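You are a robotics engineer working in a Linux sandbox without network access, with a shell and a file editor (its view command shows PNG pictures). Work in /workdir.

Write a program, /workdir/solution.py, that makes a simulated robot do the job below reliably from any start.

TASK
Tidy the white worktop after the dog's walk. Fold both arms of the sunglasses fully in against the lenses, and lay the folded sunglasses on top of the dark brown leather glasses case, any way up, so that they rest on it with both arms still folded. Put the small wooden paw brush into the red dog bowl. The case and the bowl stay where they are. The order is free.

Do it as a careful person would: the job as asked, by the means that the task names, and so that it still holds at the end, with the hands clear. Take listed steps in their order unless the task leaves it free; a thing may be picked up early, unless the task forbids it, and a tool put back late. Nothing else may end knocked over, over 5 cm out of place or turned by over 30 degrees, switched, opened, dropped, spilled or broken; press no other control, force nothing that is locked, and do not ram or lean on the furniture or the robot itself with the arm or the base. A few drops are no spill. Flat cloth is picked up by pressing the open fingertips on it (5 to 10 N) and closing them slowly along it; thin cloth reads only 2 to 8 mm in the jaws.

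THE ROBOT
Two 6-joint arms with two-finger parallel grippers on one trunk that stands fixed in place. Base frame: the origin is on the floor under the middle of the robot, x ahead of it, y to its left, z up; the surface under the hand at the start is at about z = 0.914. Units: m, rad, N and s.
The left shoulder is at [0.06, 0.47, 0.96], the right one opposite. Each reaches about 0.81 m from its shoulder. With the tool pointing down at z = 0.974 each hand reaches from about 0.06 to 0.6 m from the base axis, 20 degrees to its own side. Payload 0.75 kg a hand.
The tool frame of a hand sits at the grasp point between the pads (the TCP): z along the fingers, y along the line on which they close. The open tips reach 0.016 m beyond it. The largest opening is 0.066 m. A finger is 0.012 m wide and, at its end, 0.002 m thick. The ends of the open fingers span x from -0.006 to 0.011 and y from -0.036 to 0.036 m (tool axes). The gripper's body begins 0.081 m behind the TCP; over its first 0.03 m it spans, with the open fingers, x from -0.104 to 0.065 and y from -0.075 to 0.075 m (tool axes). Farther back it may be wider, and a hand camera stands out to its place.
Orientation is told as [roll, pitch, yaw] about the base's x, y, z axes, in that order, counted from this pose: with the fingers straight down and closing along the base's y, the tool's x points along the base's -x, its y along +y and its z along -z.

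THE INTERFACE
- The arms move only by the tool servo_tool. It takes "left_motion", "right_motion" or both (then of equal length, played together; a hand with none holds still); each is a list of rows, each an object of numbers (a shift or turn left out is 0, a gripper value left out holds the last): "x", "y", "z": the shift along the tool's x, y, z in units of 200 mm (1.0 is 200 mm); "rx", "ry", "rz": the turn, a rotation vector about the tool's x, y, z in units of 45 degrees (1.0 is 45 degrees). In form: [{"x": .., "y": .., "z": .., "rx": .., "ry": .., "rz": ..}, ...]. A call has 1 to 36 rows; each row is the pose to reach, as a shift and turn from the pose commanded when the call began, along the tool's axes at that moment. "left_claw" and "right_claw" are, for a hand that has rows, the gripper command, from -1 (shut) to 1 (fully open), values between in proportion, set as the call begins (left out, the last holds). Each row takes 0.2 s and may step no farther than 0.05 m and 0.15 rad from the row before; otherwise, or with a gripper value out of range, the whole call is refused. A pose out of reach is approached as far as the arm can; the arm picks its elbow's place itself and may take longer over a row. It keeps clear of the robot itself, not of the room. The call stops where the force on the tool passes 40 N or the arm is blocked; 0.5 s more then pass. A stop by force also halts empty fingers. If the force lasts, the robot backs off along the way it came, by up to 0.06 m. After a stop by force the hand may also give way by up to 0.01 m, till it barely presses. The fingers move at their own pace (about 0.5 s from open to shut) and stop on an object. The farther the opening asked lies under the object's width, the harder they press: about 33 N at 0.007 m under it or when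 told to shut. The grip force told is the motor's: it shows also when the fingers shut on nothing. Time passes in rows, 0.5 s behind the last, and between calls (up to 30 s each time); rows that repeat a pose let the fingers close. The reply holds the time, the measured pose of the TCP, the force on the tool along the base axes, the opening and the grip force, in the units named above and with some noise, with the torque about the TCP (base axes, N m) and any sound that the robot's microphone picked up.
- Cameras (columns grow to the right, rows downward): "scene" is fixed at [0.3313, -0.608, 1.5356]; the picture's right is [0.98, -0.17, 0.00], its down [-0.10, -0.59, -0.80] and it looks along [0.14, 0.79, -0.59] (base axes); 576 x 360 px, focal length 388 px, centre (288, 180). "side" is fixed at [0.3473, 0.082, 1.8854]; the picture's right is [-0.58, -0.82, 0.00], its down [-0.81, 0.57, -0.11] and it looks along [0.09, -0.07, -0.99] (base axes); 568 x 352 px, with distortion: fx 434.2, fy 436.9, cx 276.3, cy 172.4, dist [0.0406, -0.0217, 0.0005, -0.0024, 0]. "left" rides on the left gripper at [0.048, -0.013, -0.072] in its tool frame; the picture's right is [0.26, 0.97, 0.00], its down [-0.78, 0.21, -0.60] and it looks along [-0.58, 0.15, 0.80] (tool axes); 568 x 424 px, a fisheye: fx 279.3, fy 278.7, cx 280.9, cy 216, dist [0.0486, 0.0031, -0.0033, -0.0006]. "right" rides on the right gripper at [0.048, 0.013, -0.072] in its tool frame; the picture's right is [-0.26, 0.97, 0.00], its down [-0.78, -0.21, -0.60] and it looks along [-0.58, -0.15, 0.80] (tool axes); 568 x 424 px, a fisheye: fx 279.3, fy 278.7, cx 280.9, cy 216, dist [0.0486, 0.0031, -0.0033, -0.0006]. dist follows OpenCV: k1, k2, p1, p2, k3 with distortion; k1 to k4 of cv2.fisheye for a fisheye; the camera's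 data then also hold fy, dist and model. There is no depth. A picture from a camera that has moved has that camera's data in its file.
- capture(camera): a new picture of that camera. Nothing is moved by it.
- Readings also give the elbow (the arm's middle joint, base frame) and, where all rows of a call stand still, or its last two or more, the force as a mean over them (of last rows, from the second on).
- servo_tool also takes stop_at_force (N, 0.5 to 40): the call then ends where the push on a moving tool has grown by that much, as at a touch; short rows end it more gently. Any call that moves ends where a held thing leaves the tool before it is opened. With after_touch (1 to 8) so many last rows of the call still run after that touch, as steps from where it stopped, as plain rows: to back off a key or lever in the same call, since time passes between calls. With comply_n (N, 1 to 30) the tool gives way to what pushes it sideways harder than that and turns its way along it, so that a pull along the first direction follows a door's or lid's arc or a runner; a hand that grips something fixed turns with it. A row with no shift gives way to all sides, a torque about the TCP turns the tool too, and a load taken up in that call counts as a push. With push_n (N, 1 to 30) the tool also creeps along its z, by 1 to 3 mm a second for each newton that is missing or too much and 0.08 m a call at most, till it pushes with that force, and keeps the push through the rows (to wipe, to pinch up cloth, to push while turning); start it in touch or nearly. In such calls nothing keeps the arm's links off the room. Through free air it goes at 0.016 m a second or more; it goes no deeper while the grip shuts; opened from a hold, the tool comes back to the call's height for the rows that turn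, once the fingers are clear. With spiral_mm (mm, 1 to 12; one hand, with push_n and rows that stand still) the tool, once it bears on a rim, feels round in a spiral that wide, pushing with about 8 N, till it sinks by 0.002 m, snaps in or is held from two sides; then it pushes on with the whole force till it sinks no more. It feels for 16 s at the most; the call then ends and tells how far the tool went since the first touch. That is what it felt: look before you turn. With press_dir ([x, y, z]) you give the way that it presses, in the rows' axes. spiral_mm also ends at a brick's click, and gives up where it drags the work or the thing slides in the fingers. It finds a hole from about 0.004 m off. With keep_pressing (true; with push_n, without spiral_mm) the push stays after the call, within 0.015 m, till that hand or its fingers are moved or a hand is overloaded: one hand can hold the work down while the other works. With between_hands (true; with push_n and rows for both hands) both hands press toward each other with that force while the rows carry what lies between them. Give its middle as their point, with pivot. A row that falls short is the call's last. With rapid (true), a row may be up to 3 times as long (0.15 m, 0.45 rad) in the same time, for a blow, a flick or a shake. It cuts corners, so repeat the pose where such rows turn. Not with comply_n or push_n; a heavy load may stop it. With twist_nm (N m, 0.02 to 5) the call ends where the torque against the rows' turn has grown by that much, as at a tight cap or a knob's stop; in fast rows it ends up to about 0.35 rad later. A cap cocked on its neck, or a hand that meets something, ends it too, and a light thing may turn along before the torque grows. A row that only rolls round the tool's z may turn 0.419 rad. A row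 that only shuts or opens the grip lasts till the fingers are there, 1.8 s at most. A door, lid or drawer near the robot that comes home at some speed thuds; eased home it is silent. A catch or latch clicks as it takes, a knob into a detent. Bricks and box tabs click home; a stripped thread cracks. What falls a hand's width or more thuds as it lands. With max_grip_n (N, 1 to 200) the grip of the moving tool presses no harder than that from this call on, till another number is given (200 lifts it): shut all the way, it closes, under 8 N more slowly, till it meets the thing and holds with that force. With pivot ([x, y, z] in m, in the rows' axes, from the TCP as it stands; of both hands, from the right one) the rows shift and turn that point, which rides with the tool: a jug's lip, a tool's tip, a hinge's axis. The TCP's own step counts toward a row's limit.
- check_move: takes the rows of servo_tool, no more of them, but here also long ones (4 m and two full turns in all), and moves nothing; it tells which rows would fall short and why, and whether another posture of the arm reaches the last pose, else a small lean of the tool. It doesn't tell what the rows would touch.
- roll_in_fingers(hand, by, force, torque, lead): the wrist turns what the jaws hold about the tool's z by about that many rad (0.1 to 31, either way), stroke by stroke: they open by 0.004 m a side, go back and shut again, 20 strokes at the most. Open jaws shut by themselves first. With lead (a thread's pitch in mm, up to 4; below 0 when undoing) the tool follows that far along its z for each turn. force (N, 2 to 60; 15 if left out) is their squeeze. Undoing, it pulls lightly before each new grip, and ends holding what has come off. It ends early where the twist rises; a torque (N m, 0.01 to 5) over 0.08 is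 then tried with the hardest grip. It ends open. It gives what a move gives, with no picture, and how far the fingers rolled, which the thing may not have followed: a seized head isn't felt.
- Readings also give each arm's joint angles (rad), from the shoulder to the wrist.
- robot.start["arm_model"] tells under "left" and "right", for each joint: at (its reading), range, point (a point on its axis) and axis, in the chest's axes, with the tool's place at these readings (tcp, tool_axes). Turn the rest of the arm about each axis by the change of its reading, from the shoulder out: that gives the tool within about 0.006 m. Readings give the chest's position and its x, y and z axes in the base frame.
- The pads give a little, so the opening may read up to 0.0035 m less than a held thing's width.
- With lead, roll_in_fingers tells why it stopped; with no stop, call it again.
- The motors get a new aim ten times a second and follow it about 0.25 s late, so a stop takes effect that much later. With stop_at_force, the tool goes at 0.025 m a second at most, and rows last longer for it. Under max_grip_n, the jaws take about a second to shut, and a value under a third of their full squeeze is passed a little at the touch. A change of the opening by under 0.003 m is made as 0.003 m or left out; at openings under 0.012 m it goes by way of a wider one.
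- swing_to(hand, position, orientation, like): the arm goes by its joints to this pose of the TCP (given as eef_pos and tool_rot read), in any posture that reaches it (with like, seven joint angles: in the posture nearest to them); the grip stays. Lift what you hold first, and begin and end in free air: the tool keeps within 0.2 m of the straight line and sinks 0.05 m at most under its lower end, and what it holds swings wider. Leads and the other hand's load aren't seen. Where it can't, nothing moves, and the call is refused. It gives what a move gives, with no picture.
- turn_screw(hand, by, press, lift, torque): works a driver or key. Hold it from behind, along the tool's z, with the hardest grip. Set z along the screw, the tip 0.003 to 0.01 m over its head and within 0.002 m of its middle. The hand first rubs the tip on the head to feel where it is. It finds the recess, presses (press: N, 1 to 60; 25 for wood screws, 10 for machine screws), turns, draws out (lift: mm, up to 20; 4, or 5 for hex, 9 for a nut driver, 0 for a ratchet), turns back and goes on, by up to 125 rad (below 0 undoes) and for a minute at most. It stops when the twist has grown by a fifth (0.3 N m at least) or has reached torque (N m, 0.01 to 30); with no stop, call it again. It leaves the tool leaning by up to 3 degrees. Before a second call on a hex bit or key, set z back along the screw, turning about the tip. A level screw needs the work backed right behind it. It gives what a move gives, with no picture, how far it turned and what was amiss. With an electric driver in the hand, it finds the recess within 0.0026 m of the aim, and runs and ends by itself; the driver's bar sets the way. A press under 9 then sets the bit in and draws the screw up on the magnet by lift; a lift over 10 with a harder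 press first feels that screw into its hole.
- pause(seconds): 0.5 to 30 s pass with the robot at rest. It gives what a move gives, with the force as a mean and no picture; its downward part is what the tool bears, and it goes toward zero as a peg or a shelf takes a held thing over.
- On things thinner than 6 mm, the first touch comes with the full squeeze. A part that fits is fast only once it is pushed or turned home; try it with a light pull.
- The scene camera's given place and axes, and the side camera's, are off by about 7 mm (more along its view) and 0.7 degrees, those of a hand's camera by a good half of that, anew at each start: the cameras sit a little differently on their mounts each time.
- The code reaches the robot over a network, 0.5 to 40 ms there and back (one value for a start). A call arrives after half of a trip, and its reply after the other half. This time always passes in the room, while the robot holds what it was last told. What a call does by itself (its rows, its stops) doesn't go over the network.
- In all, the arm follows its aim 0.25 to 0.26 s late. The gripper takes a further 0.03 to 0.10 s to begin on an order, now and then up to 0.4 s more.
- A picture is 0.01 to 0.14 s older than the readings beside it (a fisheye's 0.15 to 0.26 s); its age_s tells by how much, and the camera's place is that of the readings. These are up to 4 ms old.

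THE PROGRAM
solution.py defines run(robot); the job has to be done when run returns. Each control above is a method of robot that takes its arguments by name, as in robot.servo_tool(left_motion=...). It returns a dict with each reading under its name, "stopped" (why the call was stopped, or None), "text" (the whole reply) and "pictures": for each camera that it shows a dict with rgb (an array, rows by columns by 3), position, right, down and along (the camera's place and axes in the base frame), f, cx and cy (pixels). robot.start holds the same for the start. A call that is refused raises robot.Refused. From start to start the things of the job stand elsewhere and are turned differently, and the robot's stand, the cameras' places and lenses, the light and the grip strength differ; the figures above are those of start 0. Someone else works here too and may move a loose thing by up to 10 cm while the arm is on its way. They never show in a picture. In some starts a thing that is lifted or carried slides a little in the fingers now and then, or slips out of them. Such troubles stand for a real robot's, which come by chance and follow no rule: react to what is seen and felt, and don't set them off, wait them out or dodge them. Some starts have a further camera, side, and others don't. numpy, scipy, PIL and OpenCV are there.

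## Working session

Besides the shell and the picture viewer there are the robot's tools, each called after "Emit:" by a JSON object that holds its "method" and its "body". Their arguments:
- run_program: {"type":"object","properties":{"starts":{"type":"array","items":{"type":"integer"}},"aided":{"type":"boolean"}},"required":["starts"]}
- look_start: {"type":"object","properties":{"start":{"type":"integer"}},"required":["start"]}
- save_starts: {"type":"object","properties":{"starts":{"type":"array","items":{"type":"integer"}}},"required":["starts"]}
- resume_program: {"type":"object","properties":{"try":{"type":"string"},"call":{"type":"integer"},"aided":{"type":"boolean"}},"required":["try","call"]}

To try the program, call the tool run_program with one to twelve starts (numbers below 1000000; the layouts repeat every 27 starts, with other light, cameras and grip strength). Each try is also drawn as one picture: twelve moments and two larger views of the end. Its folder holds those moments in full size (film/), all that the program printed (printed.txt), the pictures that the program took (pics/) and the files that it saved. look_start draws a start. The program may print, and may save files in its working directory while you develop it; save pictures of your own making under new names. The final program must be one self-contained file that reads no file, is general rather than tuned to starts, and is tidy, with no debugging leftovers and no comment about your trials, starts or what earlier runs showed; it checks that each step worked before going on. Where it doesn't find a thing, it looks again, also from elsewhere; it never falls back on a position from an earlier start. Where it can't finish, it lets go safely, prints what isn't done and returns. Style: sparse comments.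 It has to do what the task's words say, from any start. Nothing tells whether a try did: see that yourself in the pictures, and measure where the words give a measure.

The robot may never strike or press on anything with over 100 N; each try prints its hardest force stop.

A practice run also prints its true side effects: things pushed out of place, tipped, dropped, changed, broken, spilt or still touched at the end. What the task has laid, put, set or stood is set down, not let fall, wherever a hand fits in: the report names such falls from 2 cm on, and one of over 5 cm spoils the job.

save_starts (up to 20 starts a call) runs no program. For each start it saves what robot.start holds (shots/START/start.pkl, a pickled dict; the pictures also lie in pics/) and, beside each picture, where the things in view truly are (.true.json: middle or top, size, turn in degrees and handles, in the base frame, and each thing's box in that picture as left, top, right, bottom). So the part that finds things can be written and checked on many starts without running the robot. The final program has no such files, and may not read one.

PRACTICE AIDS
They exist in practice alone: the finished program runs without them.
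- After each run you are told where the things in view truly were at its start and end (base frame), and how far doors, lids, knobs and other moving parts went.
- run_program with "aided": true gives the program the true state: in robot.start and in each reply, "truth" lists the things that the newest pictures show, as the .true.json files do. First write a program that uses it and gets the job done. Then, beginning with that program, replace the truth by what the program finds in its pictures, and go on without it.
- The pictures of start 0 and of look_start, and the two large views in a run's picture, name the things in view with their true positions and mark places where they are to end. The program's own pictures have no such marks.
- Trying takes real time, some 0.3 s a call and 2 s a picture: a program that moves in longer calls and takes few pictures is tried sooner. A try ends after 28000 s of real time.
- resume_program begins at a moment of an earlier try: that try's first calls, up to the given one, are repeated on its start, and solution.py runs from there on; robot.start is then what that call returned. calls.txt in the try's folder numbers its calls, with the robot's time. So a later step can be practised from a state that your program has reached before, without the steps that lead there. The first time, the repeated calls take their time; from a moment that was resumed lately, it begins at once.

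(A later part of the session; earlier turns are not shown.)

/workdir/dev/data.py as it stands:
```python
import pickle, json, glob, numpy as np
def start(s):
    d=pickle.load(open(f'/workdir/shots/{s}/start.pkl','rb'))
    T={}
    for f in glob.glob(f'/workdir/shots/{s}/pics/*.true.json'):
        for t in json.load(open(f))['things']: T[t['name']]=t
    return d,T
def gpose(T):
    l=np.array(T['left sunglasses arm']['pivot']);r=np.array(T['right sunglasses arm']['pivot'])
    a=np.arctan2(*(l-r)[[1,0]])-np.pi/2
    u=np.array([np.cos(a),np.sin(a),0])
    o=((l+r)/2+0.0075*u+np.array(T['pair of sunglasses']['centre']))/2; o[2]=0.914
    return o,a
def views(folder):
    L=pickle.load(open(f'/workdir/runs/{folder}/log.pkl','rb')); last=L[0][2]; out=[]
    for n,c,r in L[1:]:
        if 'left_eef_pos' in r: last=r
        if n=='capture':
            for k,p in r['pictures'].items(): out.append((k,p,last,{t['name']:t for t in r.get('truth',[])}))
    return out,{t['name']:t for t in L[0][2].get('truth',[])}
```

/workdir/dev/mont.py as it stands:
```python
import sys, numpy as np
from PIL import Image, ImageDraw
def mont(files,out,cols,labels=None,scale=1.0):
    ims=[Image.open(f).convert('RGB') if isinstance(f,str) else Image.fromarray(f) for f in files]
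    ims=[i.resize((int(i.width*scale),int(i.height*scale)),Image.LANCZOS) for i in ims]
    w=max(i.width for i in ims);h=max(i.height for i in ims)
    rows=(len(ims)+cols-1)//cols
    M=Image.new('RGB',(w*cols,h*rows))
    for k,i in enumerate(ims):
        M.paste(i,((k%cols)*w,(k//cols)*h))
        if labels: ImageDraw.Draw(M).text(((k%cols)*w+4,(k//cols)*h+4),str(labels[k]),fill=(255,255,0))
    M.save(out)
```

View /workdir/dev/scene0.png

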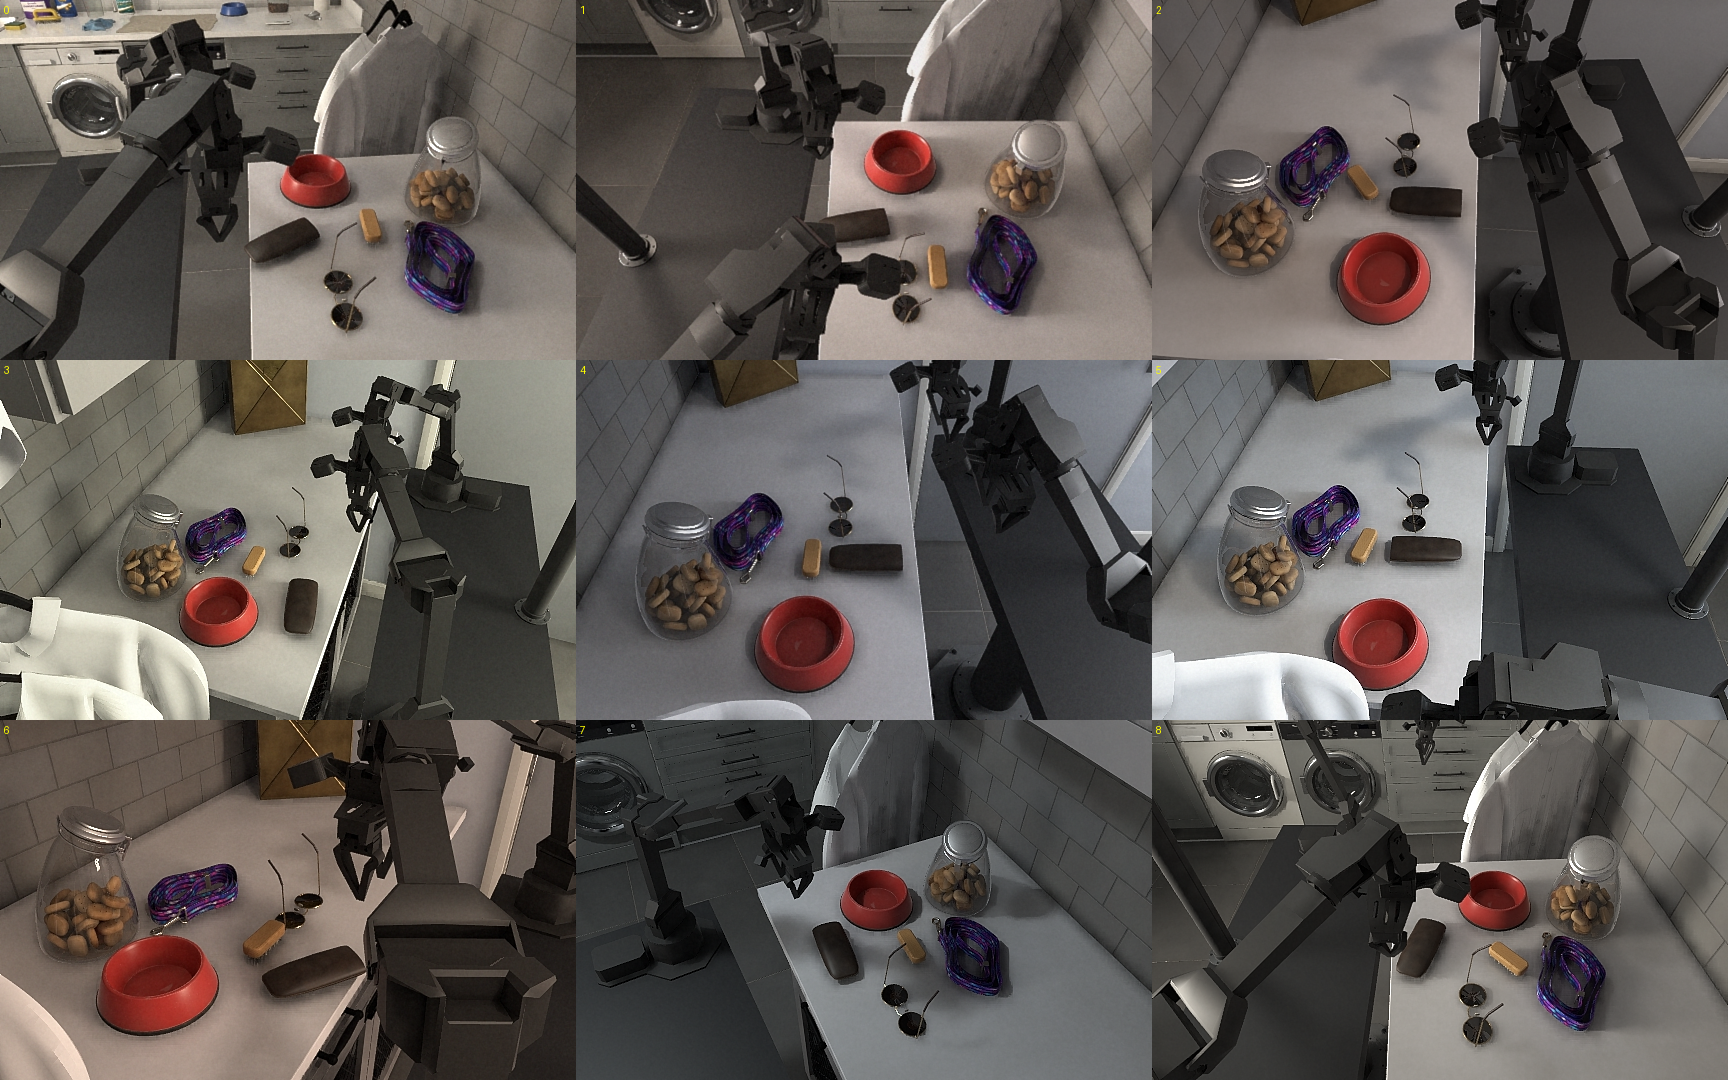

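```bash
cd /workdir && cat dev/summ.py && python dev/summ.py | head -40; python - <<'E'
import sys; sys.path.insert(0,'dev')
from data import *
d,T=start(0)
for k,v in T.items(): print(v)
print({k:v for k,v in d.items() if k not in('pictures','text')})
E
```

```text
import pickle, json, glob, sys
import numpy as np
for s in range(40):
    d=pickle.load(open(f'shots/{s}/start.pkl','rb'))
    T={}
    for f in glob.glob(f'shots/{s}/pics/*.true.json'):
        for t in json.load(open(f))['things']: T[t['name']]=t
    g=T['pair of sunglasses'];c=T['leather glasses case'];b=T['paw brush'];w=T['dog food bowl']
    f=lambda t:'%.2f %5.2f %4d'%(t['centre'][0],t['centre'][1],t['yaw'])
    print('%2d'%s,'side' in d['pictures'],'G',f(g),'| C',f(c),'| B',f(b),'| W',f(w)[:10],'| cam',np.round(d['pictures']['scene']['position'],2),'L',np.round(d['left_eef_pos'][:2],2),'R',np.round(d['right_eef_pos'][:2],2))
 0 True G 0.51 -0.17  -94 | C 0.42 -0.01 -157 | B 0.63 -0.00   82 | W 0.55  0.19 | cam [ 0.33 -0.61  1.54] L [0.28 0.09] R [ 0.31 -0.17]
 1 True G 0.45 -0.08  -86 | C 0.33  0.06 -166 | B 0.52 -0.03   93 | W 0.43  0.26 | cam [ 0.38 -0.37  1.71] L [0.27 0.12] R [ 0.3  -0.19]
 2 True G 0.51 -0.17  -96 | C 0.46 -0.02   -6 | B 0.61 -0.07  -56 | W 0.55  0.15 | cam [0.45 0.47 1.73] L [0.28 0.08] R [ 0.29 -0.21]
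 3 True G 0.45 -0.00  -93 | C 0.37  0.23   99 | B 0.53  0.12  -92 | W 0.55  0.30 | cam [0.19 0.98 1.83] L [0.26 0.13] R [ 0.28 -0.08]
 4 True G 0.52 -0.18  -97 | C 0.48 -0.03   -7 | B 0.60 -0.04  -97 | W 0.62  0.16 | cam [0.56 0.55 1.66] L [0.28 0.07] R [ 0.31 -0.18]
 5 True G 0.44 -0.20  -93 | C 0.41 -0.06 -179 | B 0.55 -0.06 -103 | W 0.48  0.18 | cam [0.36 0.67 1.75] L [0.3  0.47] R [ 0.28 -0.22]
 6 True G 0.48 -0.08  -88 | C 0.36  0.09   56 | B 0.47  0.06  -91 | W 0.56  0.23 | cam [0.09 0.64 1.47] L [0.26 0.13] R [ 0.27 -0.1 ]
 7 True G 0.44 -0.01  -93 | C 0.38  0.20  -99 | B 0.54  0.12  -96 | W 0.55  0.30 | cam [ 0.07 -0.47  1.82] L [0.29 0.2 ] R [ 0.3  -0.47]
 8 True G 0.41 -0.22  -87 | C 0.30 -0.06 -109 | B 0.49 -0.10  -47 | W 0.49  0.10 | cam [ 0.34 -0.62  1.61] L [0.3  0.47] R [ 0.27 -0.23]
 9 True G 0.42 -0.01  -92 | C 0.32  0.12  -84 | B 0.51  0.16   60 | W 0.48  0.36 | cam [0.24 0.81 2.1 ] L [0.25 0.14] R [ 0.3  -0.47]
10 True G 0.49 -0.10  -95 | C 0.42  0.12   68 | B 0.57  0.01   82 | W 0.60  0.20 | cam [ 0.35 -0.39  1.69] L [0.28 0.08] R [ 0.27 -0.12]
11 True G 0.43  0.02  -89 | C 0.33  0.16   16 | B 0.49  0.14  -31 | W 0.41  0.36 | cam [ 0.43 -0.57  1.85] L [0.3  0.18] R [ 0.3  -0.47]
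12 True G 0.49 -0.08  -90 | C 0.37  0.11 -119 | B 0.58 -0.04  -77 | W 0.58  0.23 | cam [0.3  0.67 1.55] L [0.27 0.12] R [ 0.26 -0.12]
13 True G 0.46 -0.01  -88 | C 0.36  0.15  162 | B 0.53  0.06   97 | W 0.42  0.34 | cam [0.   1.09 2.3 ] L [0.26 0.12] R [ 0.3  -0.47]
14 True G 0.51 -0.12  -87 | C 0.40  0.08   -5 | B 0.58  0.01  101 | W 0.49  0.26 | cam [0.13 0.73 2.  ] L [0.28 0.08] R [ 0.3  -0.18]
15 True G 0.44  0.00  -90 | C 0.33  0.10  -70 | B 0.52  0.15  -75 | W 0.40  0.37 | cam [ 0.43 -0.58  1.84] L [0.26 0.13] R [ 0.3  -0.47]
16 True G 0.49 -0.09  -91 | C 0.38  0.00  -57 | B 0.55  0.05   64 | W 0.51  0.25 | cam [0.67 0.78 1.57] L [0.3  0.47] R [ 0.26 -0.13]
17 True G 0.48 -0.13  -85 | C 0.35  0.05   11 | B 0.56 -0.08  117 | W 0.54  0.18 | cam [0.17 0.51 1.62] L [0.28 0.07] R [ 0.29 -0.2 ]
18 True G 0.48 -0.10  -94 | C 0.39  0.04   83 | B 0.58 -0.00  -56 | W 0.53  0.23 | cam [-0.    0.82  1.82] L [0.27 0.09] R [ 0.26 -0.13]
19 True G 0.43 -0.22  -86 | C 0.34 -0.09  178 | B 0.48 -0.06  -86 | W 0.42  0.15 | cam [0.18 0.7  1.7 ] L [0.3  0.47] R [ 0.28 -0.22]
20 True G 0.46 -0.10  -92 | C 0.35  0.03  -88 | B 0.50  0.02  177 | W 0.45  0.26 | cam [0.75 0.57 1.63] L [0.27 0.11] R [ 0.25 -0.14]
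21 True G 0.47 -0.09  -94 | C 0.45  0.07  -15 | B 0.58  0.03   65 | W 0.46  0.23 | cam [0.03 0.93 1.73] L [0.28 0.09] R [ 0.27 -0.11]
22 True G 0.45 -0.19  -85 | C 0.37 -0.06    5 | B 0.50 -0.07   95 | W 0.38  0.12 | cam [ 0.51 -0.55  1.67] L [0.3  0.47] R [ 0.28 -0.21]
23 True G 0.48 -0.12  -95 | C 0.41  0.12  -94 | B 0.56  0.03   98 | W 0.60  0.18 | cam [ 0.48 -0.59  1.49] L [0.27 0.1 ] R [ 0.26 -0.14]
24 True G 0.41  0.01  -89 | C 0.26  0.15   90 | B 0.49  0.17    1 | W 0.43  0.39 | cam [ 0.29 -0.54  1.87] L [0.29 0.2 ] R [ 0.3  -0.47]
25 True G 0.41 -0.03  -91 | C 0.30  0.11 -100 | B 0.46  0.12  173 | W 0.51  0.28 | cam [0.26 0.75 1.54] L [0.26 0.14] R [ 0.28 -0.09]
26 True G 0.45 -0.09  -96 | C 0.39  0.17   68 | B 0.53 -0.02   77 | W 0.57  0.21 | cam [0.04 0.86 1.78] L [0.27 0.12] R [ 0.26 -0.13]
27 True G 0.51 -0.17  -94 | C 0.42 -0.01 -157 | B 0.63 -0.00   82 | W 0.55  0.19 | cam [0.85 0.99 1.82] L [0.3  0.47] R [ 0.3  -0.19]
28 True G 0.45 -0.08  -86 | C 0.33  0.06 -166 | B 0.52 -0.03   93 | W 0.43  0.26 | cam [0.4  0.63 1.65] L [0.28 0.08] R [ 0.3  -0.19]
29 True G 0.51 -0.17  -96 | C 0.46 -0.02   -6 | B 0.61 -0.07  -56 | W 0.55  0.15 | cam [0.77 0.75 1.56] L [0.3  0.47] R [ 0.27 -0.23]
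30 True G 0.45 -0.00  -93 | C 0.37  0.23   99 | B 0.53  0.12  -92 | W 0.55  0.30 | cam [0.28 0.99 1.85] L [0.31 0.17] R [ 0.28 -0.08]
31 True G 0.52 -0.18  -97 | C 0.48 -0.03   -7 | B 0.60 -0.04  -97 | W 0.62  0.16 | cam [ 0.29 -0.38  1.78] L [0.3  0.47] R [ 0.29 -0.2 ]
32 True G 0.44 -0.20  -93 | C 0.41 -0.06 -179 | B 0.55 -0.06 -103 | W 0.48  0.18 | cam [0.3  0.79 1.6 ] L [0.3  0.47] R [ 0.29 -0.21]
33 True G 0.48 -0.08  -88 | C 0.36  0.09   56 | B 0.47  0.06  -91 | W 0.56  0.23 | cam [ 0.39 -0.53  1.54] L [0.28 0.09] R [ 0.26 -0.14]
34 True G 0.44 -0.01  -93 | C 0.38  0.20  -99 | B 0.54  0.12  -96 | W 0.55  0.30 | cam [0.26 0.69 1.61] L [0.29 0.2 ] R [ 0.28 -0.09]
35 True G 0.41 -0.22  -87 | C 0.30 -0.06 -109 | B 0.49 -0.10  -47 | W 0.49  0.10 | cam [0.28 0.63 1.78] L [0.3  0.47] R [ 0.28 -0.31]
36 True G 0.42 -0.01  -92 | C 0.32  0.12  -84 | B 0.51  0.16   60 | W 0.48  0.36 | cam [ 0.27 -0.6   1.82] L [0.29 0.2 ] R [ 0.3  -0.47]
37 True G 0.49 -0.10  -95 | C 0.42  0.12   68 | B 0.57  0.01   82 | W 0.60  0.20 | cam [ 0.42 -0.42  1.68] L [0.28 0.08] R [ 0.26 -0.14]
38 True G 0.43  0.02  -89 | C 0.33  0.16   16 | B 0.49  0.14  -31 | W 0.41  0.36 | cam [0.24 1.05 1.86] L [0.31 0.18] R [ 0.3  -0.47]
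39 True G 0.49 -0.08  -90 | C 0.37  0.11 -119 | B 0.58 -0.04  -77 | W 0.58  0.23 | cam [0.83 0.56 1.55] L [0.27 0.11] R [ 0.27 -0.11]
{'name': 'left sunglasses arm', 'centre': [0.522, -0.101, 0.997], 'moves': 'turns', 'axis': [1.0, -0.08, -0.02], 'pivot': [0.512, -0.097, 0.924], 'now': 0.0, 'shut_open': [0.0, 87.0]}
{'name': 'right sunglasses arm', 'centre': [0.512, -0.241, 0.997], 'moves': 'turns', 'axis': [-1.0, 0.08, 0.02], 'pivot': [0.501, -0.243, 0.924], 'now': 0.0, 'shut_open': [0.0, 87.0]}
{'name': 'pair of sunglasses', 'centre': [0.514, -0.171, 0.917], 'size': [0.137, 0.008, 0.058], 'yaw': -94.0, 'tilt': 89, 'foot_top_z': [0.912, 0.921]}
{'name': 'leather glasses case', 'centre': [0.422, -0.01, 0.93], 'size': [0.158, 0.074, 0.033], 'yaw': -157.0, 'tilt': 0, 'foot_top_z': [0.914, 0.947], 'box': [122, 103, 213, 228]}
{'name': 'paw brush', 'centre': [0.627, -0.003, 0.931], 'size': [0.095, 0.036, 0.034], 'yaw': 82.0, 'tilt': 0, 'foot_top_z': [0.914, 0.948], 'box': [142, 260, 197, 295]}
{'name': 'dog food bowl', 'centre': [0.545, 0.192, 0.941], 'size': [0.19, 0.185, 0.055], 'yaw': -112.0, 'tilt': 0, 'foot_top_z': [0.914, 0.969], 'box': [233, 212, 350, 309]}
{'stopped': None, 'time_s': 0.0, 'left_eef_pos': [0.2775, 0.0866, 1.1554], 'left_tool_rot': [0.01, 0.005, 0.0], 'left_contact_force': [0.9, -2.4, 2.1], 'left_torque': [0.03, 0.02, 0.03], 'left_grip_width': 0.0659, 'left_grip_force': 0.1, 'left_joint angles': [1.054, 0.449, 0.0, 0.597, 0.0, 2.108, 1.054], 'left_elbow': [0.1512, 0.31, 1.205], 'right_eef_pos': [0.3093, -0.1732, 1.1551], 'right_tool_rot': [-0.01, 0.009, 0.001], 'right_contact_force': [-0.2, 0.3, 0.6], 'right_torque': [0.06, -0.01, 0.02], 'right_grip_width': 0.0659, 'right_grip_force': 0.1, 'right_joint angles': [0.873, 0.176, 0.0, 1.019, 0.0, 1.96, 0.871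], 'right_elbow': [0.132, -0.3851, 1.245], 'chest position': [-0.0001, 0.0, 0.9599], 'chest axes': [[1.0, 0.0, 0.0], [0.0, 1.0, 0.0], [0.0, 0.0, 1.0]], 'arm_model': {'left': {'at': [1.05435, 0.44768, 0.0, 0.5976, 0.0007, 2.10783, 1.05366], 'range': [[-3.05433, 3.05433], [-1.81514, 1.22173], [0.0, 0.0], [0.03491, 3.10669], [-3.05433, 3.05433], [-1.8326, 2.19911], [-3.05433, 3.05433]], 'point': [[0.06, 0.47, -0.048], [0.06, 0.47, 0.0], [0.06, 0.47, 0.0], [0.1506, 0.3104, 0.2447], [0.2361, 0.16, 0.345], [0.2788, 0.0847, 0.3952], [0.2782, 0.0858, 0.2904]], 'axis': [[0.0, 0.0, -1.0], [0.8695, 0.4939, 0.0], [0.0, 0.0, 0.0], [0.8695, 0.4939, 0.0], [-0.4272, 0.7522, -0.5017], [0.8697, 0.4935, -0.0006], [0.0063, -0.0097, 0.9999]], 'slides': [False, False, False, False, False, False, False], 'tcp': [0.2776, 0.0867, 0.1954], 'tool_axes': [[-1.0, 0.0003, 0.0055], [0.0003, 1.0, 0.0097], [-0.0055, 0.0097, -0.9999]]}, 'right': {'at': [0.87266, 0.17628, 0.0, 1.0191, -0.00017, 1.95983, 0.87022], 'range': [[-3.05433, 3.05433], [-1.81514, 1.22173], [0.0, 0.0], [0.03491, 3.10669], [-3.05433, 3.05433], [-1.8326, 2.19911], [-3.05433, 3.05433]], 'point': [[0.06, -0.47, -0.0481], [0.06, -0.47, 0.0], [0.06, -0.47, 0.0], [0.1315, -0.3848, 0.2849], [0.2511, -0.2422, 0.3582], [0.3109, -0.1709, 0.3949], [0.31, -0.1721, 0.2901]], 'axis': [[0.0, 0.0, 1.0], [-0.7661, 0.6427, 0.0], [0.0, 0.0, 0.0], [-0.7661, 0.6427, 0.0], [0.598, 0.7128, 0.3666], [-0.766, 0.6428, -0.0002], [-0.0087, -0.0106, -0.9999]], 'slides': [False, False, False, False, False, False, False], 'tcp': [0.3093, -0.1731, 0.1951], 'tool_axes': [[-1.0, -0.0016, 0.0079], [-0.0016, 0.9999, -0.0106], [-0.0079, -0.0106, -0.9999]]}}}
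```

```bash
cd /workdir && python - <<'E'
import sys; sys.path.insert(0,'dev')
from data import *
from mont import mont
V,T=views('004_start0')
print([(k) for k,p,l,t in V])
mont([p['rgb'] for k,p,l,t in V][-9:],'dev/a.png',3,[k for k,p,l,t in V][-9:])
V,T=views('007_start8')
mont([p['rgb'] for k,p,l,t in V][:12],'dev/b.png',3,[k for k,p,l,t in V][:12])
E
```

```text
['right', 'right', 'scene', 'right', 'scene', 'right', 'scene', 'right', 'scene', 'right', 'right', 'scene', 'right', 'scene', 'right', 'scene', 'right', 'scene']
```

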